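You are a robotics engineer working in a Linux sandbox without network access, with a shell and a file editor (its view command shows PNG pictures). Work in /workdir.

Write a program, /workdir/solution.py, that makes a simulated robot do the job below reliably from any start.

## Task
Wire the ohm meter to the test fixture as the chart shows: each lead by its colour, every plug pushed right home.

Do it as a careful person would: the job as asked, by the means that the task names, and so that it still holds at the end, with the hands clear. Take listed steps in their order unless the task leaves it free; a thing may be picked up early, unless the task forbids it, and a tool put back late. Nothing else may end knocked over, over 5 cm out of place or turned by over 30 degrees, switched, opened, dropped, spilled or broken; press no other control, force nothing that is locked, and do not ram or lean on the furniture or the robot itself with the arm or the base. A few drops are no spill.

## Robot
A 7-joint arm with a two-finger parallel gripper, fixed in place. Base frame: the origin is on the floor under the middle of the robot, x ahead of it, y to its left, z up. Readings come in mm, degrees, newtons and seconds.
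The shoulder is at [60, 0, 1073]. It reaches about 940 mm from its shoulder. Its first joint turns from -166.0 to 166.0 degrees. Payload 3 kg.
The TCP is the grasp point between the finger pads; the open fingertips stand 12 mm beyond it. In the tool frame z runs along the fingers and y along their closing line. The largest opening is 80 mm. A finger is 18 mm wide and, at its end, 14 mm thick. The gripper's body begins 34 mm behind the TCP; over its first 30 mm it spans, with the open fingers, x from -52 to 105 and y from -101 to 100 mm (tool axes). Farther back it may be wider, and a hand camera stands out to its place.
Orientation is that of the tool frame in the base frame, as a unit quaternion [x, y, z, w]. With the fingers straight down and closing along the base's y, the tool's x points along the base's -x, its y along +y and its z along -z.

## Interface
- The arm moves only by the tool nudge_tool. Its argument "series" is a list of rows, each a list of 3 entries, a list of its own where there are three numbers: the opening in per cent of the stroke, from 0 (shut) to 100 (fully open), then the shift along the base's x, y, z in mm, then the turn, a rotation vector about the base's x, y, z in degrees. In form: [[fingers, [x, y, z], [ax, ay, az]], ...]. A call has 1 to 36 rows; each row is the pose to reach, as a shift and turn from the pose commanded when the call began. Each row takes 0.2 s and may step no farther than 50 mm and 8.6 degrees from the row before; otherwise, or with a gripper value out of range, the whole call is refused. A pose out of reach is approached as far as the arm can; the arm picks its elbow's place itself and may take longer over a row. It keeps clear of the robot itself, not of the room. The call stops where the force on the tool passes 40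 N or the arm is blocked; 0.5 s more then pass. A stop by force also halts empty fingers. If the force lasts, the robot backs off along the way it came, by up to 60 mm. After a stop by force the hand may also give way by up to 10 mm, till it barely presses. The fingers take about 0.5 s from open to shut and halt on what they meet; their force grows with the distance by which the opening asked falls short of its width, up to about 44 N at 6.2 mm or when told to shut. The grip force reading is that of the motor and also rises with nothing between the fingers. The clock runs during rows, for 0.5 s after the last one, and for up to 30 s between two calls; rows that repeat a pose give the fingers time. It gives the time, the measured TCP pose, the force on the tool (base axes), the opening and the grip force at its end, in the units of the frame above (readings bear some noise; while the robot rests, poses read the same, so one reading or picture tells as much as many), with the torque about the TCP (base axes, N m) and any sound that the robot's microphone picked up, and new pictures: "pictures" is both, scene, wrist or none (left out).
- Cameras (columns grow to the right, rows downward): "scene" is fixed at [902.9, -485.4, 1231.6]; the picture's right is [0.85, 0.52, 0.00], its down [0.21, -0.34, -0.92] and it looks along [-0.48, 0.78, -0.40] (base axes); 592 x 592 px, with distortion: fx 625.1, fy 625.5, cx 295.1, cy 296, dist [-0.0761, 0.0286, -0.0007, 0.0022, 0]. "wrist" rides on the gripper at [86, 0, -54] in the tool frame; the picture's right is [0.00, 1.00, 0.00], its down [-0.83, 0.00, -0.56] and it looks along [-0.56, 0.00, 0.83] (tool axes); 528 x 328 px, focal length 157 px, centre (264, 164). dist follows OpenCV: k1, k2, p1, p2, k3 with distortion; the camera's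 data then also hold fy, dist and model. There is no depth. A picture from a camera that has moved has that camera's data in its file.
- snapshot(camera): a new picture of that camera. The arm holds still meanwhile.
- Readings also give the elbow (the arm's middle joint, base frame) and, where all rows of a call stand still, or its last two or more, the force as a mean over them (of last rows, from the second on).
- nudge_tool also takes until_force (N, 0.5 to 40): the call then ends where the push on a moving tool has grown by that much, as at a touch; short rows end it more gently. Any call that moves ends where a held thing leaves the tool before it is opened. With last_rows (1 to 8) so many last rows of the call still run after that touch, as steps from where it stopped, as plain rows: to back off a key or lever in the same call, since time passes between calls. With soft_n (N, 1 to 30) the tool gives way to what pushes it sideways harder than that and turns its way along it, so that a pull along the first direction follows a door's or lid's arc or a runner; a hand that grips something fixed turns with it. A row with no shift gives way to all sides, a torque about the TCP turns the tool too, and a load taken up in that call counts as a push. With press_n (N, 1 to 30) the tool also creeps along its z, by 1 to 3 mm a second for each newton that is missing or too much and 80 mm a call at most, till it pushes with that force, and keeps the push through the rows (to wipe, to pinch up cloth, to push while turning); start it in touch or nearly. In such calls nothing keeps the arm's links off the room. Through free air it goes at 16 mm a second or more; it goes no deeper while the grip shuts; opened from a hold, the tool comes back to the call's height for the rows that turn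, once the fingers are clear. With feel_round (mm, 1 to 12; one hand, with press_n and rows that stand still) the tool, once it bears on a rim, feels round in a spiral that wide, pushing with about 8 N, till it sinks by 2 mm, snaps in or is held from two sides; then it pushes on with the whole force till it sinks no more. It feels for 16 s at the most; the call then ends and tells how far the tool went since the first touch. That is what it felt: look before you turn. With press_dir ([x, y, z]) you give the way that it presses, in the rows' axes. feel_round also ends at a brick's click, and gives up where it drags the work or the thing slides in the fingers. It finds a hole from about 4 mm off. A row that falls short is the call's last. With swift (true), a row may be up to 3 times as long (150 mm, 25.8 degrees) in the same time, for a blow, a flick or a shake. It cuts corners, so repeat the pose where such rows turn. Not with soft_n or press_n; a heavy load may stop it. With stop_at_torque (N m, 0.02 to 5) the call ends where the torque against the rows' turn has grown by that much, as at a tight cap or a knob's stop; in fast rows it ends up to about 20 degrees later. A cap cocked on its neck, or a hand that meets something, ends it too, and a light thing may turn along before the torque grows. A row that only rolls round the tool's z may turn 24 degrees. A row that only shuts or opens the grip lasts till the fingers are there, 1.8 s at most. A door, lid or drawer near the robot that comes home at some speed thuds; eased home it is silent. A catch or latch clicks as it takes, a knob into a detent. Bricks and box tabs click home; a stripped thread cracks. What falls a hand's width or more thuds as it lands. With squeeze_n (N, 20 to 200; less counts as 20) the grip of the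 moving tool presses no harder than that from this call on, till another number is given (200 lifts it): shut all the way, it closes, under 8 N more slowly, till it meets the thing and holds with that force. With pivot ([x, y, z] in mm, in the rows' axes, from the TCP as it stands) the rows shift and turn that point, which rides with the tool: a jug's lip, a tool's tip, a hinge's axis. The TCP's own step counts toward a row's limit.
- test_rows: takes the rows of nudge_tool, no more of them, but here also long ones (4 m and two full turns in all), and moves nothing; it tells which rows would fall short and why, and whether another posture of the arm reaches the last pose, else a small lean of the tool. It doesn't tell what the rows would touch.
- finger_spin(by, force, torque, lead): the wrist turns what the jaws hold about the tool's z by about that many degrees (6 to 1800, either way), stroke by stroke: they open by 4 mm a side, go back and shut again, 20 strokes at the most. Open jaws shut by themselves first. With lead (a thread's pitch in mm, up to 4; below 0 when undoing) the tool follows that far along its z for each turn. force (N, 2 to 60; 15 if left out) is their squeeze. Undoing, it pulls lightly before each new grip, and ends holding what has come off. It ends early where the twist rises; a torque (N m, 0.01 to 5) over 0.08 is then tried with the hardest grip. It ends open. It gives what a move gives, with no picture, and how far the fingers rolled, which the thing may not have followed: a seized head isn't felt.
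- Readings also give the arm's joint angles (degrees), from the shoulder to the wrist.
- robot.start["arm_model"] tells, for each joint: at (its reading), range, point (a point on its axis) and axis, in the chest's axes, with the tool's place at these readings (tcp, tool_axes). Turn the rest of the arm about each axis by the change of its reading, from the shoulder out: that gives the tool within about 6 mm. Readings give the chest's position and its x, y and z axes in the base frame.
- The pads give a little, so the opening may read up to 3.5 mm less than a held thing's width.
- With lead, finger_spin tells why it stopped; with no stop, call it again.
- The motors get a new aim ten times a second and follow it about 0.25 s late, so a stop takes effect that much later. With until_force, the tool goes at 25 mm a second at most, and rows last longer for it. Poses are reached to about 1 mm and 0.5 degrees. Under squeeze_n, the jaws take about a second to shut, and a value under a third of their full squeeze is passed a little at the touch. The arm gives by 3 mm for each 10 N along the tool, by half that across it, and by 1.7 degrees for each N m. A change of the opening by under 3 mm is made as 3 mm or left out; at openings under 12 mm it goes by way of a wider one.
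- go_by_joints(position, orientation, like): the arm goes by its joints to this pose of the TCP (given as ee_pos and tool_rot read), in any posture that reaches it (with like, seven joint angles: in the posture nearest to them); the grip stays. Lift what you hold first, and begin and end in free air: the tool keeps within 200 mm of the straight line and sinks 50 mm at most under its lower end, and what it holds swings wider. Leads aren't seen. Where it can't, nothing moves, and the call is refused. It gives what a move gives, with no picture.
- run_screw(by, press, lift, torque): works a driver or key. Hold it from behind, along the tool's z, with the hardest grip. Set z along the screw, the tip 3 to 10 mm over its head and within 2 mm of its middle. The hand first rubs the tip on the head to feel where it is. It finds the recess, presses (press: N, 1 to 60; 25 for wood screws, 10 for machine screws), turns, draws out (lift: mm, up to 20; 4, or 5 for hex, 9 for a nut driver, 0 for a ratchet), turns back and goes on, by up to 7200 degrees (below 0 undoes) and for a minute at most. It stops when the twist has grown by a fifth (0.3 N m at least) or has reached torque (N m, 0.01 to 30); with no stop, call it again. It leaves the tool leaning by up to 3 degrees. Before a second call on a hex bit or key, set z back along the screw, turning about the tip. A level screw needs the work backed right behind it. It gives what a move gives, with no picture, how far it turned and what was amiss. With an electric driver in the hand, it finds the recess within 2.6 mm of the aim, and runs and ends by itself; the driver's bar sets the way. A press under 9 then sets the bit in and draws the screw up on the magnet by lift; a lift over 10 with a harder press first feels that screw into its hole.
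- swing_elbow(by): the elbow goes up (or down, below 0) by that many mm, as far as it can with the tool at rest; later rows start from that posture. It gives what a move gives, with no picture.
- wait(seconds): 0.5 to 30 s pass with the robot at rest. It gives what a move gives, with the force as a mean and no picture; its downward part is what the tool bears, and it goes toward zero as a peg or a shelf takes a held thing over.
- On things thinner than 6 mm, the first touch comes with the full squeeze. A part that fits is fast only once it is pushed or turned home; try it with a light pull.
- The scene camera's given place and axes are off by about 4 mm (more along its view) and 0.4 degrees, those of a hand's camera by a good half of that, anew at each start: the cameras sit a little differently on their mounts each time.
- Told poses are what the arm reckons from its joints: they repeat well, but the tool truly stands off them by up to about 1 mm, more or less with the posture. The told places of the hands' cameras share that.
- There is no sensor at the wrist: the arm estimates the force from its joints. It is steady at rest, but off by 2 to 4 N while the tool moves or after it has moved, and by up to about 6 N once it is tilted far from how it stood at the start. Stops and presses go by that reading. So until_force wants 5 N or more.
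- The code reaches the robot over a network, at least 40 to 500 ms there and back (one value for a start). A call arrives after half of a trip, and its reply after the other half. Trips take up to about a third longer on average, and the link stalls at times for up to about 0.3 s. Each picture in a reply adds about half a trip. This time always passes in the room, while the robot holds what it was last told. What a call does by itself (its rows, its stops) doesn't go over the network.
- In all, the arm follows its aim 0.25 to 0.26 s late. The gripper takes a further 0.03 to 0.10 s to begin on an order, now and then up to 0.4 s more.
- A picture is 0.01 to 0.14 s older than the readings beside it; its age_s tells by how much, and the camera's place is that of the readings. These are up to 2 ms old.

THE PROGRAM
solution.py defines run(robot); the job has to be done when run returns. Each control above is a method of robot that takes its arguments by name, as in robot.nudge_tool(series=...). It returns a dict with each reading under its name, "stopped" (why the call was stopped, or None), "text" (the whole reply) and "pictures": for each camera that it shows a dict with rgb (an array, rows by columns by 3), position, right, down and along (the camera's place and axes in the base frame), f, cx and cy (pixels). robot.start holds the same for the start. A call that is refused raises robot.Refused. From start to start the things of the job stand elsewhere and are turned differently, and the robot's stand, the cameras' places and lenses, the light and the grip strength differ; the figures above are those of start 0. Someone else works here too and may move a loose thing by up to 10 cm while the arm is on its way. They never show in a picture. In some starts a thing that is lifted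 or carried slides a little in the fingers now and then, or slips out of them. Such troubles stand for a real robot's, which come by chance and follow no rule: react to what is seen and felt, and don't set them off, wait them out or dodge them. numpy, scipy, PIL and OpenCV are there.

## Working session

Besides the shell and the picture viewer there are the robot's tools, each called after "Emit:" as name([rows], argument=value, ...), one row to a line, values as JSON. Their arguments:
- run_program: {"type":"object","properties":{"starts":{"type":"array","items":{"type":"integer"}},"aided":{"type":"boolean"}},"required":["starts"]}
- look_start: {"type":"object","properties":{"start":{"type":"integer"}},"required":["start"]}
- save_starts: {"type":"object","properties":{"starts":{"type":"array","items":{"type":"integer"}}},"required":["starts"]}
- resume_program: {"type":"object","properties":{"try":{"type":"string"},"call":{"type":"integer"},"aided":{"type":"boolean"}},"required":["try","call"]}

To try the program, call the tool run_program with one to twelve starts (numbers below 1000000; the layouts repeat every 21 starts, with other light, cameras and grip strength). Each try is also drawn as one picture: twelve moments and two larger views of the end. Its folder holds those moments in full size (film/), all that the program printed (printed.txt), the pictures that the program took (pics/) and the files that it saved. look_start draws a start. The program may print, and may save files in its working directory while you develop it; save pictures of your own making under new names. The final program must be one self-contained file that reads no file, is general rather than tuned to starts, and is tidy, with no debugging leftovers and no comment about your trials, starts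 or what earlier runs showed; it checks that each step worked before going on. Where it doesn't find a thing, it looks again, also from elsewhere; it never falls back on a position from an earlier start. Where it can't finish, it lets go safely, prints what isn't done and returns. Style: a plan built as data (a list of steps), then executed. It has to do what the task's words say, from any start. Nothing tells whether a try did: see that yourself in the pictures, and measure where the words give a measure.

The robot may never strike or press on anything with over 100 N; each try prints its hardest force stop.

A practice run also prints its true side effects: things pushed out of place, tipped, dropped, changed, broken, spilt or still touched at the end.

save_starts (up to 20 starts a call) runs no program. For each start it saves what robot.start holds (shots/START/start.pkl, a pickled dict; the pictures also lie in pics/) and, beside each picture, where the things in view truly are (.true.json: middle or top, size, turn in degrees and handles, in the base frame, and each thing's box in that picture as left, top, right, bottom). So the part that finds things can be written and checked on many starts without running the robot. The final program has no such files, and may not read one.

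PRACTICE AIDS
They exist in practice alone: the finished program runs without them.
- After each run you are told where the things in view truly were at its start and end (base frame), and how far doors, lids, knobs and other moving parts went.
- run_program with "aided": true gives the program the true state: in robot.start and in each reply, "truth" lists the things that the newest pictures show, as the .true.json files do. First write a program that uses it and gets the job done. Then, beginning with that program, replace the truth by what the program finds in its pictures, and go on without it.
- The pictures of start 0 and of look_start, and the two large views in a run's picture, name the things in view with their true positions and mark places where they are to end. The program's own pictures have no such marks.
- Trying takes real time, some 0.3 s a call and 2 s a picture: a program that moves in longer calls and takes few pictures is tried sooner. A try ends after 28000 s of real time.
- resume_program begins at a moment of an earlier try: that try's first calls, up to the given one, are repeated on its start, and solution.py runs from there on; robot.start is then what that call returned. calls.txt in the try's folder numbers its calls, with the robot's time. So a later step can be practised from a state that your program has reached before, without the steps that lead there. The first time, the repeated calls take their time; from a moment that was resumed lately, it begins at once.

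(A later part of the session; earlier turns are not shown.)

```bash
cd /workdir; cat src/c_leads.py src/d_bench.py
```

```text
# ---------------------------------------------------------------- leads in pictures

HUES = {"red": (1.0, 0.68), "yellow": (46.0, 0.74), "green": (133.0, 0.55), "blue": (223.0, 0.61)}
MISFITS = {"black": 0.16}


def tints_of(view, grey):
    """For each lead's colour, how much of each pixel it covers. grey is the table's colour in this picture."""
    image = view.rgb / np.asarray(grey, np.float32)
    hue, bright = cv2.cvtColor(image, cv2.COLOR_RGB2HSV)[..., 0], image.max(-1)
    saturation = (bright - image.min(-1)) / np.maximum(bright, 0.3)
    tints = {colour: np.clip((saturation / full - 0.15) / 0.7, 0, 1) * np.clip((26 - abs(wrap(hue - own))) / 8, 0, 1)
             for colour, (own, full) in HUES.items()}
    around = np.minimum(cv2.morphologyEx(cv2.GaussianBlur(bright, (0, 0), 1), cv2.MORPH_CLOSE, np.ones((29, 29))), 1.2)
    dark = np.clip((0.82 - bright / np.maximum(around, 0.55)) / 0.36, 0, 1)
    tints["black"] = dark * np.clip((0.3 - saturation) / 0.12, 0, 1)
    return {colour: tint.astype(np.float32) for colour, tint in tints.items()}


class Plug:
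    """middle is that of the barrel, axis points toward the pin."""

    def __init__(self, colour, middle, axis, misfit=1.0):
        self.colour, self.middle, self.axis, self.misfit = colour, np.array(middle, float), unit(axis), misfit

    @property
    def heading(self):
        return heading_of(self.axis)

    @property
    def tip(self):
        return self.middle + (BARREL_HALF + PIN_LENGTH) * self.axis

    def moved(self, rotation, shift):
        return Plug(self.colour, rotation @ self.middle + shift, rotation @ self.axis, self.misfit)

    def depth_in_outline(self, view, pixels):
        """How many pixels deep these pixels lie in the outline of the barrel and its strain relief."""
        side = unit(np.cross(self.axis, self.middle - view.place))
        angles = np.radians(np.arange(0, 360, 15.0))
        ring = np.outer(np.cos(angles), side) + np.outer(np.sin(angles), np.cross(self.axis, side))
        ends = view.pixel(self.middle + np.outer([-BARREL_HALF, BARREL_HALF], self.axis))
        normals = towards(heading_of(ends[1] - ends[0]) + np.degrees(angles))[:, :2]
        along, depths = pixels @ normals.T, []
        for part in (((BARREL_HALF, BARREL_RADIUS), (-BARREL_HALF, BARREL_RADIUS)),
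                     ((-BARREL_HALF + 1, 3.8), (-BARREL_HALF - RELIEF_LENGTH - 4, CORD_RADIUS))):
            rims = np.vstack([self.middle + s * self.axis + radius * ring for s, radius in part])
            depths.append(((view.pixel(rims) @ normals.T).max(0) - along).min(1))
        return np.maximum(*depths)


def fit_plug(guess, views, pose_of, spread):
    """Fits pose_of(x), with x about 0 give or take spread, to the plug's colour in the views."""
    x = np.zeros(len(spread) + 1)
    for _ in range(2):
        plug, data = pose_of(x[:-1]), []
        for view in views:
            ends = plug.middle + np.outer([-BARREL_HALF - RELIEF_LENGTH + 6, BARREL_HALF], plug.axis)
            near = view.hull((ends[:, None] + 7.5 * corners((-1, 1), (-1, 1), (-1, 1))).reshape(-1, 3), 1)
            rows, columns = np.nonzero(near & view.usable)
            pixels = np.column_stack([columns, rows]).astype(float)
            others = sum(view.tints[c][rows, columns] for c in HUES if c != guess.colour)
            keep = (others < 0.25) & (plug.depth_in_outline(view, pixels) > -4) if len(rows) else rows > 0
            if keep.sum() > 60:
                data.append((view, pixels[keep], view.tints[guess.colour][rows, columns][keep]))
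        if not data:
            return Plug(guess.colour, guess.middle, guess.axis)

        def misses(x):
            trial = pose_of(x[:-1])
            cover = [np.clip(0.5 + (trial.depth_in_outline(v, p) + x[-1]) / 2.0, 0, 1) - t for v, p, t in data]
            return np.concatenate(cover + [0.3 * x[:-1] / spread, 0.3 * x[-1:] / 0.3])

        result = optimize.least_squares(misses, x, loss="soft_l1", f_scale=0.3, diff_step=None, max_nfev=15,
                                        jac=lambda x: slopes(misses, x))
        x = result.x
    plug = pose_of(x[:-1])
    plug.misfit = float(np.abs(result.fun[:-len(x)]).mean())
    return plug


def slopes(function, x, step=0.05):
    base = function(x)
    return np.column_stack([(function(x + d) - base) / step for d in step * np.eye(len(x))])


def fit_lying_plug(guess, views, free):
    """A plug that lies about level; free is how many mm it may be off the guessed height."""
    def pose_of(x):
        axis = towards(guess.heading + x[3]) + UP * np.tan(np.radians(x[4]))
        return Plug(guess.colour, guess.middle + x[:3], axis)
    return fit_plug(guess, views, pose_of, np.array([8.0, 8.0, free, 20.0, 2.0 * free]))


def barrel_shapes(colour, cover, sheet):
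    """Guesses at plugs in a level map of a colour: thick stretches with a cord at one end only, the best first."""
    def patch(along, across):
        return corners(along, across, (0,))

    parts = [(patch((-10, -5, 0, 5, 10), (-3.5,)), 1), (patch((-10, -5, 0, 5, 10), (3.5,)), 1),
             (patch((-9, 0, 9), (-11, 11)), -0.5), (patch((22, 26, 30), (-4, 4)), -0.6),
             (patch((-21, -25, -30), (0,)), 0.3), (patch((-27, -31), (-7, 7)), -0.2)]
    headings = np.arange(0, 360, 6.0)
    frames = np.stack([towards(headings), towards(headings + 90), np.tile(UP, (len(headings), 1))], 1)
    thick = cv2.GaussianBlur(cover, (0, 0), 4 * sheet.scale)
    rows, columns = np.nonzero((thick == ndimage.maximum_filter(thick, int(15 * sheet.scale))) & (thick > 0.5))
    found = []
    for i in np.argsort(-thick[rows, columns])[:14]:
        middles = sheet.place([columns[i], rows[i]]) + corners(np.arange(-12, 13, 2), np.arange(-12, 13, 2), (0,))
        means = [read_at(cover, sheet.pixel(middles[:, None, None] + (points @ frames)[None])).mean(-1) * weight
                 for points, weight in parts]
        score = np.minimum(means[0], means[1]) + sum(means[2:])
        m, h = np.unravel_index(score.argmax(), score.shape)
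        found.append((score[m, h], Plug(colour, middles[m], towards(headings[h]))))
    guesses = []
    for score, plug in sorted(found, key=lambda f: -f[0]):
        if score > 0.6 and all(np.linalg.norm(plug.middle - other.middle) > 11 for other in guesses):
            guesses.append(plug)
    return guesses


# ---------------------------------------------------------------- the bench

def hand_points():
    """Points on the hand's body, on the block and the camera at its sides, and on the wrist."""
    body = [(side * x, y, z) for z, x in ((-34, 19), (-48, 23), (-64, 26), (-84, 30), (-104, 32))
            for side in (-1, 0, 1) for y in np.linspace(-102, 102, 21)]
    camera = [(x, y, z) for x, z in ((97, -46), (75, -60), (110, -67), (89, -81), (60, -86)) for y in (-14, 0, 14)]
    wrist = [(*(52 * towards(a)[:2]), z) for a in np.arange(0, 360, 45.0) for z in (-110, -150, -200)]
    return np.vstack([body, corners((-52, -38), (-14, 0, 14), (-44, -64, -84)), camera, wrist])


def finger_points(opening):
    sides = [corners((-9, 9), side * (opening / 2 + np.array(ys)), (z,))
             for side in (-1, 1) for z, ys in ((12, (0, 14)), (-6, (0, 15)), (-25, (8, 26)))]
    return np.vstack(sides)


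HAND = hand_points()


class Bench:
    """What is known of the table and the instruments on it."""

    def __init__(self, boxes):
        self.boxes, self.seated = boxes, {}
        self.grey, self.edge, self.inward = None, None, None
        self.felt_level = None

    @property
    def level(self):
        if self.felt_level is not None:
            return self.felt_level
        return float(np.mean([box.middle[2] for box in self.boxes.values()])) - BOX_HEIGHT - 1

    @property
    def heading(self):
        """From the front of the bench toward its back."""
        return self.boxes["meter"].heading + 90 if self.inward is None else heading_of(self.inward)

    @property
    def middle(self):
        return np.mean([box.middle for box in self.boxes.values()], 0)

    def spot(self, right, front, up=0.0):
        """A place told from the middle between the two rows of sockets, at the table's level."""
        return (at_height(self.middle, self.level + up)
                + right * towards(self.heading - 90) - front * towards(self.heading))

    def socket(self, name):
        return self.boxes[name[0]].sockets()[name[1]]

    def inside_edge(self, places):
        return (places - self.edge) @ self.inward

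    def from_boxes(self, places):
        return np.minimum.reduce([box.distance(places) for box in self.boxes.values()])

    def clearance(self, places, plug_height=42.0):
        """The distance from places to the boxes, the plugs that stand in them and the room behind the boxes."""
        gaps = [self.from_boxes(places)]
        for name in self.seated:
            offset = places - self.socket(name)
            gaps.append(np.hypot(np.linalg.norm(offset[..., :2], axis=-1),
                                 np.maximum(offset[..., 2] - plug_height, 0)) - BARREL_RADIUS)
        local = (places - self.boxes["fixture"].middle) @ self.boxes["fixture"].axes
        gaps.append(np.maximum.reduce([abs(local[..., 0]) - 60, 35 - local[..., 1], local[..., 2] - 24]))
        offset = places - self.spot(0, -BOX_BACK)
        gaps.append(np.maximum(-offset @ towards(self.heading), abs(offset @ towards(self.heading - 90)) - 300))
        return np.minimum.reduce(gaps)

    def prepare(self, view):
        """Gives a view its colour maps and the mask of what isn't hidden by the hand or the instruments."""
        hidden = np.zeros(view.open.shape, bool)
        for name, box in self.boxes.items():
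            tops = [self.socket(s) + UP * 45 for s in self.seated if s[0] == name]
            outline = np.vstack([box.corners(1.5)] + tops)
            if ((outline - view.place) @ view.axes[:, 2]).max() > 10:
                hidden |= view.hull(clipped(outline, view), 1)
        view.usable = (view.open > 0) & ~hidden
        view.table = view.usable.astype(np.float32)
        places = Sheet(self.spot(0, 110), self.heading - 90, 450, 70, 0.15).places().reshape(-1, 3)
        places = places[view.read(view.table, places) > 0.99]
        if len(places) > 60:
            self.grey = np.median(view.read(view.rgb, places), 0)
        view.tints = tints_of(view, self.grey)
        view.busy = np.clip(np.maximum.reduce(list(view.tints.values())) * 2 - 0.5, 0, 1) * view.table
        return view

    def find_edge(self, views):
        """The table's front edge: the first long straight step in brightness ahead of the instruments."""
        best = 0.0
        for heading in self.boxes["meter"].heading + np.arange(-20, 20.1, 0.5):
            sheet = Sheet(self.spot(0, 290), heading, 400, 190, 0.5)
            places, steps = sheet.places()[:, ::4], []
            for view in views:
                bright = np.log(view.read(view.rgb, places).mean(-1) + 0.05)
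                shown = view.read(view.table, places) > 0.99
                steps.append(np.where(shown[4:] & shown[:-4], bright[4:] - bright[:-4], np.nan))
            steps = np.hstack(steps)
            steps[np.isfinite(steps).mean(1) < 0.3] = 0
            profile = ndimage.gaussian_filter1d(abs(np.nanmedian(steps, 1)), 1)
            if profile.max() > best:
                best, peaks = profile.max(), profile == ndimage.maximum_filter1d(profile, 5)
                row = np.nonzero(peaks & (profile > 0.5 * best))[0].max() + 2
                edge = sheet.place([sheet.middle[0], row]), sheet.left
        if best < 0.04:
            return False
        self.edge, self.inward = edge
        return True

    def cover(self, view, colour, places):
        return view.read(view.tints[colour] * view.table, places)

    def clutter(self, view, places):
        """How many square mm of a grid of places, 1.5 mm apart, have a lead on them."""
        return 2.25 * float(view.read(view.busy, places).sum())

    def find_plugs(self, colour, view, centre=None, reach=260):
        """The plugs of a colour that lie on the table within reach of centre, or of the camera's foot."""
        centre = view.place if centre is None else centre
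        sheet = Sheet(at_height(centre, self.level + BARREL_RADIUS), 0, reach, reach)
        places, plugs = sheet.places(), []
        on_table = (self.inside_edge(places) > -12) & (self.from_boxes(places) > 2)
        cover = self.cover(view, colour, places) * on_table * (np.linalg.norm(places - centre, axis=-1) < 1.4 * reach)
        for guess in barrel_shapes(colour, cover.astype(np.float32), sheet)[:4]:
            plug = fit_lying_plug(guess, [view], 0.3)
            if (plug.misfit < MISFITS.get(colour, 0.085) and self.inside_edge(plug.middle) > 0
                    and self.from_boxes(plug.middle) > BARREL_RADIUS and self.cord_behind(plug, view)
                    and all(np.linalg.norm(plug.middle - other.middle) > 11 for other in plugs)):
                plugs.append(plug)
        return sorted(plugs, key=lambda plug: plug.misfit)

    def cord_behind(self, plug, view):
        """Whether the barrel has free table at its sides or a cord of its colour at its back."""
        side = np.cross(UP, plug.axis)
        sides = plug.middle + corners((-8, 0, 8), (-12, 12), (0,)) @ np.array([plug.axis, side, UP])
        return view.read(view.table, sides).mean() > 0.45 and view.read(view.tints[plug.colour], sides).mean() < 0.4


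def clipped(places, view):
    """Points that span the part of the convex body places which lies ahead of the camera."""
    depth = (places - view.place) @ view.axes[:, 2] - 10
    cuts = [places[a] + (places[b] - places[a]) * depth[a] / (depth[a] - depth[b])
            for a in np.nonzero(depth > 0)[0] for b in np.nonzero(depth <= 0)[0]]
    return np.vstack([places[depth > 0]] + cuts)
```

```bash
cd /workdir; cat src/e_arm.py src/f_look.py src/g_grip.py
```

```text
# ---------------------------------------------------------------- the arm

class Arm:
    """Moves in absolute poses, and keeps the newest readings."""

    def __init__(self, robot):
        self.robot, self.reply = robot, robot.start
        self.kinematics = Kinematics(robot.start)
        self.opening, self.mount = STROKE, np.zeros(6)

    @property
    def place(self):
        return np.array(self.reply["ee_pos"], float)

    @property
    def tool(self):
        return Rotation.from_quat(self.reply["tool_rot"]).as_matrix()

    @property
    def joints(self):
        return np.radians(self.reply["joint angles"])

    @property
    def force(self):
        return np.array(self.reply["contact_force"], float)

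    @property
    def width(self):
        return self.reply["width"]

    def nudge(self, poses, **options):
        place, tool, grip = self.place, self.tool, 100.0 * self.opening / STROKE
        rows = [[grip, (p - place).tolist(), Rotation.from_matrix(r @ tool.T).as_rotvec(degrees=True).tolist()]
                for p, r in poses]
        self.reply = self.robot.nudge_tool(series=rows, **options)
        return self.reply["stopped"]

    def stay(self, rows=1, **options):
        return self.nudge([(self.place, self.tool)] * rows, **options)

    def set_fingers(self, opening):
        if opening != self.opening:
            self.opening = opening
            self.stay(2)

    def line(self, place, tool=None, step=25.0, **options):
        """Goes straight to a pose, step mm a row. Gives why it was stopped, or None."""
        start, first = self.place, self.tool
        twist = Rotation.from_matrix((first if tool is None else tool) @ first.T).as_rotvec()
        count = int(max(np.linalg.norm(place - start) / step, np.degrees(np.linalg.norm(twist)) / 6)) + 1
        poses = [(start + (place - start) * s, Rotation.from_rotvec(twist * s).as_matrix() @ first)
                 for s in np.arange(1, count + 1) / count]
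        for i in range(0, count, 34):
            stopped = self.nudge(poses[i:i + 34], **options)
            if stopped:
                return stopped
        return None

    def relax(self):
        """Takes back the aim by as much as the arm has given way."""
        self.nudge([(self.place + GIVE * self.force * s, self.tool) for s in (0.5, 1.0)])

    def route(self, goal, place, gap):
        """Postures from here to goal whose TCP goes straight to place, or in an arch if it must."""
        start, shift = self.joints, place - self.place
        legs = int(max(np.degrees(abs(goal - start).max()) / 32, np.linalg.norm(shift) / 110)) + 1
        for arch in (0, 40, 90, 160):
            s = np.linspace(0, 1, 4 * max(legs, 3 if arch else 1) + 1)
            line = self.place + np.outer(s, shift) + np.outer(arch * abs(np.sin(np.pi * s)) ** 0.7, UP)
            stops = self.kinematics.follow((start + np.outer(s, goal - start))[::4], line[::4])
            stops[0], stops[-1] = start, goal
            gaps = gap(np.column_stack([np.interp(s, s[::4], joint) for joint in stops.T]))
            if gaps.min() >= min(20, gaps[0] - 2, gaps[-1] - 2):
                return stops[1:]
        return None

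    def travel(self, place, tool, goals, gap):
        """Goes by the joints to the first of the postures goals that has a free route. False if none has."""
        for goal in goals:
            stops = self.route(goal, place, gap)
            if stops is None:
                note("no route")  # dbg
                continue
            places, tools = self.kinematics.forward(stops)[:2]
            places[-1], tools[-1] = place, tool
            try:
                for p, r, q in zip(places, tools, stops):
                    self.reply = self.robot.go_by_joints(position=p.tolist(), like=np.degrees(q).tolist(),
                                                         orientation=Rotation.from_matrix(r).as_quat().tolist())
                    if self.reply["stopped"]:
                        raise Trouble("the arm was stopped on its way: " + self.reply["stopped"])
            except self.robot.Refused as why:
                note("refused", why)  # dbg
                continue
            return True
        return False

    def look(self):
        self.stay(pictures="wrist")
        return View(self.reply, self.mount)


# ---------------------------------------------------------------- looking

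class Scout:
    """Takes the arm round the bench and finds out where things are."""

    def __init__(self, robot):
        self.arm = Arm(robot)
        self.bench = None
        self.floor = robot.start["chest position"][2] - SHOULDER_HEIGHT
        self.sightings = []
        self.carried = np.zeros((0, 3))

    def gaps(self, joints, wrist_only=False):
        """For each posture, how far the wrist, the hand and what it carries keep from everything."""
        tcp, tool, points, _ = self.arm.kinematics.forward(joints)
        shape = np.vstack([HAND, finger_points(self.arm.opening), self.carried])[:0 if wrist_only else None]
        places = np.concatenate([tcp[:, None] + shape @ tool.transpose(0, 2, 1), points[:, 5:6]], 1)
        radius = np.append(np.zeros(len(shape)), WRIST_RADIUS)
        if self.bench is None:
            return (places[..., 2] - radius).min(1) - self.floor - 150
        return (np.minimum(self.bench.clearance(places), places[..., 2] - self.bench.level - 12) - radius).min(1)

    def postures(self, place, tool):
        return self.arm.kinematics.postures(place, tool, self.arm.joints, self.floor)

    def go(self, place, tool, near=None):
        """Travels to a pose, in a posture like near if that is given. False if there is no way."""
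        if near is None:
            goals = [joints for _, joints in self.postures(place, tool)[:3]]
        else:
            goals, miss = self.arm.kinematics.solve(place, tool, [near])
            goals = goals[miss < 1]
        return self.arm.travel(place, tool, [q for q in goals if self.gaps(q[None])[0] > 3], self.gaps)

    def look_at(self, target, distance, heading, pitches):
        """A view of target from the first of these pitches that the arm can take, or None."""
        for pitch in pitches:
            back = UP * np.cos(np.radians(pitch)) - towards(heading) * np.sin(np.radians(pitch))
            if self.go(*camera_pose(target + distance * back, heading, pitch)):
                return self.arm.look()
        return None

    def find_boxes(self):
        aim = where_the_colours_are(self.arm.robot.start["pictures"]["scene"], self.floor + 30)
        azimuth, boxes = 0.0 if aim is None else heading_of(aim - SHOULDER), {}
        for swing, reach in ((0, 620), (15, 520), (-20, 700), (45, 600), (-45, 600), (90, 600), (-90, 600)):
            target = at_height(SHOULDER + reach * towards(azimuth + swing), self.floor + BOX_HEIGHT)
            view = self.look_at(target, 350, azimuth + swing, (34, 44))
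            boxes = {**(find_rows(view, self.floor + BOX_HEIGHT) if view else {}), **boxes}
            if len(boxes) == 2:
                return boxes
        raise Trouble("the meter and the fixture were not both found")

    def sight(self, view, name):
        """The sockets of a box that a view shows clearly, as sightings."""
        found = [(view, name, i, centre_of_disc(view, socket))
                 for i, socket in enumerate(self.bench.boxes[name].sockets()) if (name, i) not in self.bench.seated]
        return [sighting for sighting in found if sighting[3] is not None]

    def measure(self, view, names):
        """Adds a view to the fit of the boxes' places and the camera's mount. Gives the sockets seen of each."""
        counts = []
        for name in names:
            seen = self.sight(view, name)
            if len(seen) < 3 and name in (rows := find_rows(view, self.bench.boxes[name].middle[2])):
                self.bench.boxes[name] = rows[name]
                seen = self.sight(view, name)
            self.sightings += seen
            counts.append(len(seen))
        if self.sightings:
            self.arm.mount = adjust(self.bench.boxes, self.sightings)
            view.remount(self.arm.mount)
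        return counts

    def survey(self):
        """Finds the instruments and the table's edge."""
        self.arm.set_fingers(FINGERS_AJAR)
        self.bench = bench = Bench(self.find_boxes())
        for name in bench.boxes:
            for distance, pitches in ((170, (12, 24, 36)), (165, (58, 50))):
                view = self.look_at(bench.boxes[name].middle, distance, bench.heading, pitches)
                counts = view and self.measure(view, [name])
                note("survey", name, counts, bench.boxes[name].middle, bench.boxes[name].heading)  # dbg
            if sum(s[1] == name for s in self.sightings) < 4:
                raise Trouble(f"the {name}'s sockets could not be measured")
        note("mount", self.arm.mount[:3], np.degrees(self.arm.mount[3:]) * 10)  # dbg
        views = [self.table_view(right) for right in (280, 0, -280)]
        if not bench.find_edge([view for view in views if view]):
            raise Trouble("the table's edge was not found")
        return views

    def table_view(self, right):
        view = self.look_at(self.bench.spot(right, 120), 250, self.bench.heading, (20, 30, 42))
        return view and self.bench.prepare(view)


# ---------------------------------------------------------------- grips

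class Grip:
    """A way to take a lying plug. The fingers lean toward its pin; skew turns them off its line, roll about it."""

    def __init__(self, plug, level, lean, skew=0.0, roll=0.0):
        self.plug, self.lean, self.skew, self.roll = plug, lean, skew, roll
        self.ahead = towards(plug.heading + skew)
        self.tool = turn(self.ahead, roll) @ tool_axes(plug.heading + skew + 180, -lean)
        slant = np.radians(skew)
        self.opening = 8 + 2 * BARREL_RADIUS / abs(np.cos(slant)) + 22 * abs(np.tan(slant))
        height = -(finger_points(self.opening) @ self.tool.T)[:, 2].min()
        pinch = plug.middle - (4 * plug.axis + 2 * self.ahead if lean else 0)
        self.place = at_height(pinch, level + height) - self.across * (height - BARREL_RADIUS) * np.tan(np.radians(roll))
        self.cost, self.clutter, self.posture = 0.0, 0.0, None

    @property
    def across(self):
        return np.cross(UP, self.ahead)

    @property
    def kind(self):
        return self.lean, self.skew, self.roll

    def hold(self, place, tool, level):
        """Where the plug is in the tool's axes once the fingers, at this pose, have shut and lined it up."""
        axis = self.ahead * np.sign(self.ahead @ self.plug.axis)
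        middle = at_height(place + axis * ((self.plug.middle - place) @ axis), level + BARREL_RADIUS)
        return Plug(self.plug.colour, (middle - place) @ tool * [1, 0, 1], axis @ tool)

    def hand(self):
        return self.place + np.vstack([HAND, finger_points(self.opening)]) @ self.tool.T

    def footprint(self):
        """The places beside the plug that the fingers come down on and sweep as they shut."""
        reach = self.opening / 2 + FINGER_THICKNESS + 1
        local = corners(np.arange(-9, 10.1, 1.5), np.arange(-reach, reach + 0.1, 1.5), (0,))
        places = at_height(self.place, self.plug.middle[2] - 2) + local @ np.array([self.ahead, self.across, UP])
        return places[abs((places - self.plug.middle) @ np.cross(UP, self.plug.axis)) > BARREL_RADIUS + 3.5]


# (lean, skew, roll): leaning grips let the plug be set in, upright ones only shift it on the table.
LEANING_GRIPS = [(LEAN, skew, 0) for skew in (0, 7, -7, 14, -14, 20, -20)]
UPRIGHT_GRIPS = [(0, flip + skew, roll) for flip in (0, 180) for skew in (0, 12, -12, 24, -24, 36, -36)
                 for roll in (0, 7, -7, 12, -12, 16, -16)]


# Where the pin comes down (right, back) to stir cords off a socket, try after try.
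STIRS = [(0, -5), (0, -18), (0, 18), (7, -8), (-7, 8)]
```

```bash
cd /workdir; cat src/h_job.py; cat dev/dbg.py dev/off.py dev/brief.py dev/pics.py dev/build.py
```

```text
# ---------------------------------------------------------------- the job

class Job(Scout):
    def __init__(self, robot):
        super().__init__(robot)
        self.wiring, self.last_seen = {}, {}
        self.held, self.taken_at = None, None

    # ---- finding plugs

    def note_plugs(self, views):
        for colour in COLOURS:
            self.last_seen[colour] = [plug for plug, _ in self.plugs_in(colour, views)]

    def plugs_in(self, colour, views):
        """(plug, view) for the lying plugs of a colour, each from the view that is nearest to it."""
        found = sorted(((plug, view) for view in views if view for plug in self.bench.find_plugs(colour, view)),
                       key=lambda f: np.linalg.norm(f[0].middle - f[1].place))
        kept = []
        for plug, view in found:
            if all(np.linalg.norm(plug.middle - other.middle) > 11 for other, _ in kept):
                kept.append((plug, view))
        return sorted(kept, key=lambda f: f[0].misfit)[:len(self.open_sockets(colour))]

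    def search(self, colour):
        """Looks where the lead was seen last, then along the whole table."""
        bench, views = self.bench, []
        known = [(plug.middle - bench.middle) @ towards(bench.heading - 90) for plug in self.last_seen[colour]]
        for right in [np.mean(known) if known else 0.0] + sorted((-330, -110, 110, 330), key=lambda r: abs(r - sum(known))):
            views.append(self.table_view(right))
            found = self.plugs_in(colour, views)
            if found:
                self.last_seen[colour] = [plug for plug, _ in found]
                return found
        raise Trouble(f"no free {colour} plug is to be seen")

    def open_sockets(self, colour):
        return [socket for socket in self.wiring[colour] if socket not in self.bench.seated]

    # ---- taking a plug

    def best_grip(self, plug, view, kinds, near=None):
        """The grip of these kinds with most room for the hand and the fingers, or None."""
        grips = []
        for kind in kinds:
            grip = Grip(plug, self.bench.level, *kind)
            room = self.bench.clearance(grip.hand()).min()
            if room > (5 if grip.lean else 1.5):
                grip.clutter = self.bench.clutter(view, grip.footprint())
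                grip.cost = (0.5 * abs(wrap(2 * grip.skew)) / 2 + 0.05 * grip.roll ** 2 + 2.5 * max(0, 8 - room)
                             + 0.4 * grip.clutter + 12 * (abs(grip.skew) > 90) + (6 if near is not None and near.kind != grip.kind else 0))
                grips.append(grip)
        reachable = []
        for grip in sorted(grips, key=lambda g: g.cost)[:8]:
            for cost, joints in self.postures(grip.place, grip.tool)[:3]:
                if self.gaps(joints[None], wrist_only=True)[0] > 5:
                    grip.posture, grip.cost = joints, grip.cost + 0.3 * cost
                    reachable.append(grip)
                    break
            if len(reachable) == 3:
                break
        return min(reachable, key=lambda g: g.cost, default=None)

    def choose_grip(self, plug, view, near=None):
        leaning = self.best_grip(plug, view, LEANING_GRIPS, near)
        if leaning and leaning.clutter < 25:
            return leaning
        upright = self.best_grip(plug, view, UPRIGHT_GRIPS, near)
        if upright:
            upright.cost += 40
        return min(filter(None, (leaning, upright)), key=lambda g: g.cost, default=None)

    def hover(self, grip):
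        """Brings the fingers over a plug and looks at it from there. Gives the grip as it then seems best."""
        arm, colour = self.arm, grip.plug.colour
        for _ in range(3):
            arm.set_fingers(max(grip.opening, FINGERS_AJAR))
            place = grip.place + HOVER * UP
            if not self.go(place, grip.tool, near=grip.posture):
                raise Trouble(f"there is no way to the {colour} plug")
            view = self.bench.prepare(arm.look())
            plugs = self.bench.find_plugs(colour, view, grip.plug.middle, 110)
            if not plugs:
                self.last_seen[colour] = []
                raise Trouble(f"the {colour} plug is not where it was")
            plug = min(plugs, key=lambda p: np.linalg.norm(p.middle - grip.plug.middle))
            note("close", uv(self, plug), plug.misfit, "moved", np.linalg.norm(plug.middle - grip.plug.middle))  # dbg
            old, grip = grip, self.choose_grip(plug, view, grip)
            if grip is None:
                raise Trouble(f"there is no room to take the {colour} plug")
            turned = Rotation.from_matrix(grip.tool @ old.tool.T).magnitude()
            if np.linalg.norm(grip.place - old.place) < 25 and turned < 0.4:
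                return grip, view
        raise Trouble(f"the {colour} plug keeps moving")

    def take(self, grip):
        """Comes down till the fingertips touch the table, and shuts them on the barrel."""
        arm = self.arm
        arm.opening = grip.opening
        if arm.line(grip.place + 45 * UP, grip.tool) or arm.line(grip.place + 16 * UP, grip.tool, step=10):
            raise Trouble(f"the way down to the {grip.plug.colour} plug is blocked")
        self.pinch(grip)

    def pinch(self, grip):
        arm = self.arm
        touched = arm.line(grip.place - 5 * UP, grip.tool, step=2.5, until_force=6)
        high = arm.place[2] - grip.place[2]
        if not touched or high > (5.0 if grip.lean else 4.0):
            note("take", grip.kind, "clutter", grip.clutter, "high", high)  # dbg
            raise Trouble(f"the fingers did not come down round the {grip.plug.colour} plug")
        arm.line(arm.place + 0.7 * UP)
        arm.set_fingers(0)
        note("take", grip.kind, "clutter", grip.clutter, "high", high, "width", arm.width)  # dbg
        if not (self.held_squarely() if grip.lean else 7 < arm.width < 20):
            arm.set_fingers(grip.opening)
            raise Trouble(f"the fingers did not get the {grip.plug.colour} plug squarely")
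        self.hold(grip.hold(arm.place, arm.tool, self.bench.level))
        self.taken_at = arm.place, arm.tool, arm.joints

    def held_squarely(self):
        return 9.3 < self.arm.width < 11.8

    def hold(self, plug):
        self.held = plug
        self.carried = np.zeros((0, 3)) if plug is None else np.array([plug.tip])

    def check_hold(self):
        if self.arm.width < 7:
            colour = self.held.colour
            self.hold(None)
            raise Trouble(f"the {colour} plug slipped out of the fingers")

    def free_spot(self, grip, view):
        """Where to lay a plug that is held upright so that a leaning grip can take it."""
        arm, bench, plug, options = self.arm, self.bench, grip.plug, []
        shifts = corners(np.arange(-132, 133, 12), np.arange(-132, 133, 12), (0,))
        around = corners(np.arange(-24, 37, 3), np.arange(-30, 31, 2.5), (0,))
        middles = plug.middle + shifts
        trailing = np.degrees(np.arctan2(shifts @ np.cross(UP, plug.axis), 150 + shifts @ plug.axis))
        for swing in np.arange(-75, 76, 15):
            axis = turn(UP, swing) @ plug.axis
            hand = Grip(Plug(plug.colour, plug.middle, axis), bench.level, LEAN).hand()
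            room = bench.clearance(hand[None, ::2] + shifts[:, None]).min(1)
            good = (room > 15) & (bench.inside_edge(middles) > 45) & (bench.from_boxes(middles) > 55)
            area = middles[good, None] + around @ np.array([axis, np.cross(UP, axis), UP])
            own = (abs((area - plug.middle) @ np.cross(UP, plug.axis)) < 9) & (abs((area - plug.middle) @ plug.axis) < 45)
            cost = (2 * (view.read(view.busy, area, 0.3) * ~own).sum(1) + 0.25 * np.linalg.norm(shifts[good], axis=1)
                    + 0.4 * np.maximum(-shifts[good] @ plug.axis, 0) + 0.4 * abs(swing - trailing[good]))
            options += [(c, tuple(m), swing) for c, m in zip(cost, middles[good])]
        for cost, middle, swing in sorted(options)[:20]:
            tool = turn(UP, swing) @ turn(grip.ahead, -grip.roll) @ grip.tool
            place = np.array(middle) - tool @ self.held.middle
            if self.within_reach(place, tool):
                note("spot", np.array(middle) - plug.middle, swing, cost)  # dbg
                return place, tool
        raise Trouble(f"there is no room to lay the {plug.colour} plug down")

    def within_reach(self, place, tool):
        """Whether the arm gets to a pose without a change of posture."""
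        joints, miss = self.arm.kinematics.solve(place, tool, [self.arm.joints])
        return miss[0] < 1 and self.arm.kinematics.margins(joints).min() > 0.12 and self.gaps(joints, True)[0] > 5

    def shift(self, grip, view):
        """Carries a plug that is held upright to where there is room. Gives the leaning grip for it there."""
        arm, (place, tool) = self.arm, self.free_spot(grip, view)
        stopped = (arm.line(arm.place + 18 * UP, step=8) or arm.line(at_height(place, arm.place[2]), tool, step=15)
                   or arm.line(place + 6 * UP, tool, step=8))
        self.check_hold()
        if stopped:
            raise Trouble(f"the {grip.plug.colour} plug could not be carried: {stopped}")
        arm.line(place + 0.5 * UP, tool, step=2.5, until_force=6)
        laid = self.held.moved(arm.tool, arm.place)
        laid = Plug(laid.colour, at_height(laid.middle, self.bench.level + BARREL_RADIUS), at_height(laid.axis, 0))
        return Grip(laid, self.bench.level, LEAN)

    def lean_over(self, grip):
        """Tips the hand into a leaning grip with the plug loose between the fingers, so that it can't roll off."""
        arm = self.arm
        if not (self.held_squarely() and self.held.axis[0] > 0 and self.within_reach(grip.place, grip.tool)):
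            return False
        arm.set_fingers(17)
        self.hold(None)
        if arm.line(grip.place + 2.5 * UP, grip.tool):
            raise Trouble(f"the hand has no room to lean over the {grip.plug.colour} plug")
        self.pinch(grip)
        return True

    def let_go(self):
        self.arm.set_fingers(FINGERS_AJAR)
        self.hold(None)
        self.arm.line(self.arm.place + HOVER * UP, step=15)

    def pick_up(self, colour):
        """Ends with a plug of this colour in a leaning grip, a little over the table."""
        bench, found = self.bench, self.search(colour)
        grips = list(filter(None, (self.choose_grip(plug, view) for plug, view in found)))
        note("found", [(uv(self, p), round(p.misfit, 2)) for p, _ in found], [(g.kind, round(g.cost)) for g in grips])  # dbg
        if not grips:
            raise Trouble(f"there is no room to take a {colour} plug")
        grip = min(grips, key=lambda g: 0.5 * g.cost + min(bench.from_boxes(g.plug.middle) - 30,
                                                           bench.inside_edge(g.plug.middle), 70))
        self.last_seen[colour] = [plug for plug, _ in found if plug is not grip.plug] or [grip.plug]
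        for _ in range(3):
            grip, view = self.hover(grip)
            self.take(grip)
            if grip.lean or self.lean_over(grip := self.shift(grip, view)):
                self.arm.line(self.arm.place + HOVER * UP, step=15, pictures="wrist")
                return self.check_hold()
            self.let_go()
        raise Trouble(f"the {colour} plug does not stay where it can be taken")

    # ---- setting it in

    def pose_over(self, socket, swing, height):
        """The tool pose that holds the plug upright with its tip at height over a socket."""
        lean = np.degrees(np.arctan2(self.held.axis[0], self.held.axis[2]))
        tool = tool_axes(self.bench.boxes[socket[0]].heading + 90 + swing, lean)
        return self.bench.socket(socket) + height * UP - tool @ self.held.tip, tool

    def winding(self, goal, place, anchor):
        """How far the hand would swing across the cord, which runs to anchor, on its way to a posture."""
        s = np.linspace(0, 1, 30)[:, None]
        places = self.arm.place + s * (place - self.arm.place)
        tools = self.arm.kinematics.forward(self.arm.joints + s * (goal - self.arm.joints))[1]
        side, cord = np.cross(tools[:, :, 1], UP), anchor - places
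        angle = np.arctan2(side[:, 1], side[:, 0]) - np.arctan2(cord[:, 1], cord[:, 0])
        angle = np.degrees(np.unwrap(np.concatenate([[0], angle])))
        return max(0.0, abs(angle).max() - 160)

    def lay_cord(self, first, second, joints):
        """Lifts the cord that runs to the socket first over the row, and lowers it behind the sockets."""
        kinematics, back = self.arm.kinematics, towards(self.bench.heading)
        start, end = self.bench.socket(first), self.bench.socket(second)
        for share, behind, height in ((0.25, -50, 400), (0.15, 70, 390), (0.55, 70, 260), (1.0, 60, 160)):
            goal = kinematics.follow(joints[None], (start + share * (end - start) + behind * back + height * UP)[None])
            places, tools = kinematics.forward(goal)[:2]
            ok = self.arm.travel(places[0], tools[0], goal, self.gaps)
            note("lay", ok, self.arm.force)  # dbg
            self.check_hold()

    def carry_to(self, socket, anchor, first):
        options = []
        for swing in (0, 12, -12):
            seat, tool = self.pose_over(socket, swing, -PIN_LENGTH)
            room = self.bench.clearance(seat + HAND @ tool.T).min()
            for cost, joints in self.postures(seat, tool)[:3] if room > 3 else ():
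                wound = self.winding(joints, seat, anchor)
                options.append((cost + 0.6 * abs(swing) + 0.3 * wound, swing, wound, joints))
        for cost, swing, wound, joints in sorted(options, key=lambda option: option[0]):
            note("carry", socket, swing, "cost", cost, "wound", wound)  # dbg
            if first:
                self.lay_cord(first, socket, joints)
            if self.go(*self.pose_over(socket, swing, STAGE), near=joints):
                self.check_hold()
                return swing
        raise Trouble(f"there is no way to the {socket[0]}'s socket")

    def stir(self, socket, swing, start):
        """Pushes cords off a socket with the pin, just over the top. Gives the height at which the pin touched."""
        arm, axes = self.arm, self.bench.boxes[socket[0]].axes
        place, tool = self.pose_over(socket, swing, 0)
        arm.line(at_height(arm.place, place[2] + 45), step=10)
        arm.line(place + axes @ [*start, 45], tool)
        arm.line(place + axes @ [*start, 9], tool, step=10, until_force=8)
        arm.line(place + axes @ [*start, -8], tool, step=2, until_force=6)
        touch = float(np.clip(arm.place[2] - place[2], -5, 3))
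        arm.line(at_height(arm.place, place[2] + touch + 1.5))
        back = 1 if start[1] < 0 else -1
        path = [start, (0, 0), (0, 12 * back), (0, 25 * back), (7, 18 * back), (8, 0), (6, -12 * back), (0, -14 * back),
                (-6, -12 * back), (-8, 0), (-7, 18 * back), (0, 25 * back), (0, 12 * back), (0, 0)]
        stopped = arm.nudge([(place + axes @ [*p, touch + 1.5], tool) for p in path], until_force=8)
        note("stir", start, "touch", touch, bool(stopped))  # dbg
        arm.line(place + (touch + 2) * UP, tool, step=8)

    def enter(self, socket, swing):
        """Brings the pin into the socket's mouth."""
        arm, (place, tool) = self.arm, self.pose_over(socket, swing, 0)
        if arm.place[2] > place[2] + 7:
            if arm.line(place + 30 * UP, tool, step=15) or arm.line(place + 7 * UP, tool, step=8):
                return False
            arm.line(place + 6 * UP, tool, pictures="wrist")
            truth(self, socket)  # dbg
        self.check_hold()
        arm.line(place - 10 * UP, tool, step=1.5, until_force=7)
        first = place[2] - arm.place[2]  # dbg
        if place[2] - arm.place[2] < 6:
            arm.stay(3, press_n=12, press_dir=[0, 0, -1], feel_round=6)
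        note("enter", first, (arm.place - place) @ self.bench.boxes[socket[0]].axes, (arm.reply["stopped"] or "")[17:50])  # dbg
        self.check_hold()
        return place[2] - arm.place[2] > 6

    def push(self, socket, swing):
        """Pushes till the plug snaps home or the push is plainly enough. Gives whether it snapped."""
        arm, seat = self.arm, self.pose_over(socket, swing, -PIN_LENGTH)[0]
        snapped = "snap" in (arm.reply.get("heard") or "")
        stopped = arm.line(at_height(arm.place, seat[2] - 11), step=1.2, until_force=24)
        snapped |= "snap" in (arm.reply.get("heard") or "")
        note("push", arm.place[2] - seat[2], arm.force[2], bool(stopped), "SNAP" if snapped else "no snap")  # dbg
        arm.relax()
        return snapped

    def regrip(self, socket, swing):
        """Takes a plug that stands in its socket anew, so that it is straight and far enough out of the fingers."""
        arm = self.arm
        grip = Grip(Plug(self.held.colour, BARREL_RADIUS * UP, towards(0.0)), 0.0, LEAN)
        self.hold(grip.hold(grip.place + UP, grip.tool, 0.0))
        place, tool = self.pose_over(socket, swing, -13)
        arm.set_fingers(18)
        arm.line(place + tool[:, 1] * ((arm.place - place) @ tool[:, 1]), tool, step=3)
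        arm.set_fingers(0)
        note("regrip", arm.width)  # dbg
        self.check_hold()

    def set_in(self, socket, swing):
        arm = self.arm
        view = arm.look()
        for start in [None] + STIRS:
            if start:
                self.stir(socket, swing, start)
            if not self.enter(socket, swing):
                arm.relax()
                continue
            if not self.push(socket, swing):
                self.regrip(socket, swing)
                if not self.push(socket, swing):
                    self.regrip(socket, swing)
                    continue
            arm.set_fingers(21)
            self.bench.seated[socket] = self.held.colour
            self.hold(None)
            arm.line(arm.place - 60 * arm.tool[:, 2], step=12)
            arm.line(arm.place + 70 * UP, step=15, pictures="both")
            return
        raise Trouble(f"the {self.held.colour} plug did not go home in the {socket[0]}")

    def connect(self, colour):
        """Puts one more plug of a lead into one of its sockets."""
        self.pick_up(colour)
        free = self.open_sockets(colour)
        if len(free) == 2:
            other = self.last_seen[colour][0]
            anchor, first = other.middle - 120 * other.axis, None
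            socket = min(free, key=lambda s: np.linalg.norm(self.bench.socket(s) - other.middle))
        else:
            socket, first = free[0], next(s for s in self.wiring[colour] if s not in free)
            anchor = self.bench.socket(first)
        self.set_in(socket, self.carry_to(socket, anchor, first))

    def recover(self):
        """Backs off; a plug in the hand goes back to where it was taken."""
        arm = self.arm
        arm.line(arm.place + 25 * UP, step=8)
        if self.held is not None:
            place, tool, joints = self.taken_at
            arm.line(arm.place + HOVER * UP, step=15)
            self.go(place + HOVER * UP, tool, near=joints)
            arm.line(place + 16 * UP, tool, step=15)
            arm.line(place + UP, tool, step=2.5, until_force=6)
        self.let_go()

    def wire(self, colour):
        for _ in range(5):
            if not self.open_sockets(colour):
                return
            try:
                note("==", colour, SPY.calls)  # dbg
                self.connect(colour)
            except Trouble as trouble:
                note("TROUBLE", trouble)  # dbg
                self.recover()


def run(robot):
    job = Job(robot)
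    job.wiring = {c: [("meter", i), ("fixture", j)] for i, (c, j) in enumerate(zip(COLOURS, (1, 0, 3, 4, 2)))}
    job.note_plugs(job.survey())
    order = sorted(COLOURS, key=lambda c: min([job.bench.from_boxes(p.middle) for p in job.last_seen[c]] + [500]) + 200 * (c == "blue"))
    for colour in order:
        job.wire(colour)
    print(job.bench.seated.__len__(), "seated")
    job.look_at(job.bench.spot(0, 20, 50), 280, job.bench.heading, (35, 45))

import pickle, time
_lines, _log = [], []
def note(*a):
    _lines.append(' '.join((np.array2string(np.asarray(x), precision=1, suppress_small=True, separator=',') if isinstance(x, np.ndarray) else ('%.2f' % x if isinstance(x, float) else str(x))) for x in a))
def truth(job, socket):
    arm = job.arm
    guess = job.held.moved(arm.tool, arm.place)
    T = [t for t in arm.reply.get('truth', []) if t['name'] == job.held.colour + ' plug']
    if T:
        t = min(T, key=lambda t: np.linalg.norm(np.array(t['centre']) - guess.middle))
        e = np.array(t['centre']) - guess.middle - 4 * guess.axis
        note('  truth: right/back/up', e @ job.bench.boxes[socket[0]].axes, 'tilt', t['tilt'], 'call', SPY.calls)
def uv(job, p):
    b = job.bench
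    return 'u%.0f d%.0f e%.0f h%.0f' % ((p.middle - b.middle) @ towards(b.heading - 90), b.from_boxes(p.middle), b.inside_edge(p.middle), wrap(p.heading - b.heading))
class Spy:
    def __init__(self, robot):
        self._r, self.calls, self.start, self.Refused = robot, 0, robot.start, robot.Refused
        self.last = robot.start
    def __getattr__(self, name):
        f = getattr(self._r, name)
        def g(**k):
            r = f(**k); self.calls += 1; self.last = r
            if r.get('pictures'):
                _log.append({**r, 'call': self.calls, 'pictures': {c: {a: b for a, b in p.items() if a != 'rgb'} for c, p in r['pictures'].items()}})
                _lines.append('#%d' % len(_log))
            if (r.get('stopped') and 'as much as was asked' not in r['stopped'] and 'it sank and bears' not in r['stopped']) or (r.get('heard') and r['heard'] != 'snap'):
                note('   [%d t=%.0f]' % (self.calls, r['time']), name, (r.get('stopped') or '')[:110], r.get('heard') or '', np.array(r['contact_force']))
            return r
        return g
_run = run
def run(robot):
    global SPY
    SPY = Spy(robot)
    try:
        _run(SPY)
    except Exception:
        import traceback
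        note(traceback.format_exc()); print(traceback.format_exc()[-200:])
    finally:
        note('end: calls', SPY.calls, 'time', SPY.last['time'], 'cpu', time.process_time())
        import re; open('dbg.txt', 'w').write(re.sub(r'\n(#\d+)', r' \1', '\n'.join(_lines)) + '\n')
        pickle.dump([robot.start] + _log, open('log.pkl', 'wb'))
import sys,glob,pickle,time
src=''.join(open(f).read() for f in sorted(glob.glob('/workdir/src/*.py')))
def note(*a): pass
def keep(*a): pass
exec(src)
np.set_printoptions(precision=1,suppress=True,linewidth=200)
def rundir(tag,s): return sorted(glob.glob(f'/workdir/runs/{tag}*_start{s}'))[-1]
def load(tag,s):
    d=rundir(tag,s); log=pickle.load(open(d+'/log.pkl','rb'))
    for cam in ('wrist','scene'):
        rs=[r for r in log[1:] if cam in r['pictures'] and 'rgb' not in r['pictures'][cam]]
        fs=sorted(glob.glob(f'{d}/pics/*_{cam}.png'),key=lambda f:int(f.split('/')[-1].split('_')[0]))
        for r,f in zip(rs,fs[len(fs)-len(rs):]): r['pictures'][cam]['rgb']=cv2.imread(f)[...,::-1].copy()
    return log
class Fake:
    def __init__(s,start): s.start=start
def replay_survey(log):
    """rebuilds the bench from a survey log whose last pictures are: 4 box views, 3 table views, chart"""
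    sc=Scout(Fake(log[0])); L=log[1:]; boxes={}
    while len(boxes)<2:
        boxes={**find_rows(View(L.pop(0),np.zeros(6)),795),**boxes}
    sc.bench=Bench(boxes)
    for name in boxes:
        for k in range(2): sc.measure(View(L.pop(0),sc.arm.mount),[name])
    views=[sc.bench.prepare(View(L.pop(0),sc.arm.mount)) for _ in range(3)]
    sc.bench.find_edge(views)
    return sc,views,L
def topdown(bench,views,scale=0.8,z=4):
    sheet=Sheet(bench.spot(0,110,z),bench.heading-90,600,200,scale); P=sheet.places()
    d=np.array([np.linalg.norm(P-v.place,axis=-1)+1e4*~v.shows(P) for v in views]); im=np.array([v.read(v.rgb,P) for v in views])
    im=np.take_along_axis(im,d.argmin(0)[None,...,None],0)[0]
    return sheet,np.ascontiguousarray((np.clip(im,0,1)*255).astype(np.uint8))
"""brief.py tag starts: prints only the connect blocks in which something was amiss"""
import sys,glob,re
for s in sys.argv[2].split(','):
    d=sorted(glob.glob(f'/workdir/runs/{sys.argv[1]}*_start{s}'))[-1]
    blocks=open(d+'/dbg.txt').read().split('\n== ')[1:]
    print('--- start',s,len(blocks),'blocks')
    for b in blocks:
        if re.search('TROUBLE|no snap|stir|Traceback|limit|refused|lay False',b) or len(sys.argv)>3:
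            L=[l.strip() for l in b.split('\n') if not l.startswith(('lay True','end:')) or '#' in l]
            t=' | '.join(L); t=re.sub(r'(\d\.\d)\d',r'\1',t); t=re.sub(r' +',' ',t).replace(', ',',').replace("'",'')
            t=t.replace('truth: right/back/up','T').replace('clutter','cl').replace('it sank and bears again,or is he','sank').replace('the force on the tool changed by','')
            print('==',t[:int(sys.argv[4]) if len(sys.argv)>4 else 900])
"""pics.py run:start:n,n[:w|s|z] ... -> view/a.png"""
exec(open('/workdir/dev/off.py').read())
tiles=[]
for a in sys.argv[1:]:
    p=a.split(':'); log=load(p[0],p[1])
    for c in p[2].split(','):
        for k in (p[3] if len(p)>3 else 'w'):
            r=log[int(c)]; j=r['pictures']['scene' if k=='s' else 'wrist']; im=j['rgb']
            if k=='s':
                P=np.array([470,450,800])-j['position']; z=P@j['along']
                x,y=j['cx']+j['f']*(P@j['right'])/z,j['cy']+j['f']*(P@j['down'])/z
                im=cv2.warpAffine(im,np.array([[1.6,0,264-1.6*x],[0,1.6,164-1.6*y]]),(528,328),flags=cv2.INTER_CUBIC)
            if k=='z': im=cv2.resize(im[100:224,164:364],(528,328),interpolation=cv2.INTER_CUBIC)
            im=np.ascontiguousarray(im); cv2.putText(im,f"{p[1]}:{c}",(4,14),0,0.5,(255,0,255)); tiles.append(im)
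cols=min(3,len(tiles)) if len(tiles)!=4 else 2
while len(tiles)%cols: tiles.append(tiles[0]*0)
cv2.imwrite('/workdir/view/a.png',np.vstack([np.hstack(tiles[i:i+cols]) for i in range(0,len(tiles),cols)])[...,::-1])
"""build.py [final] [extra files]: concatenates src into solution.py"""
import sys,glob,re
final='final' in sys.argv[1:]
extra=[a for a in sys.argv[1:] if a!='final']
text=''.join(open(f).read() for f in sorted(glob.glob('/workdir/src/*.py'))+extra)
if final: text=''.join(l for l in text.splitlines(True) if not l.rstrip().endswith('# dbg')).rstrip()+'\n'
else: text+=open('/workdir/dev/dbg.py').read()
compile(text,'solution.py','exec')
open('/workdir/solution.py','w').write(text)
print(len(text.splitlines()),'lines')
```

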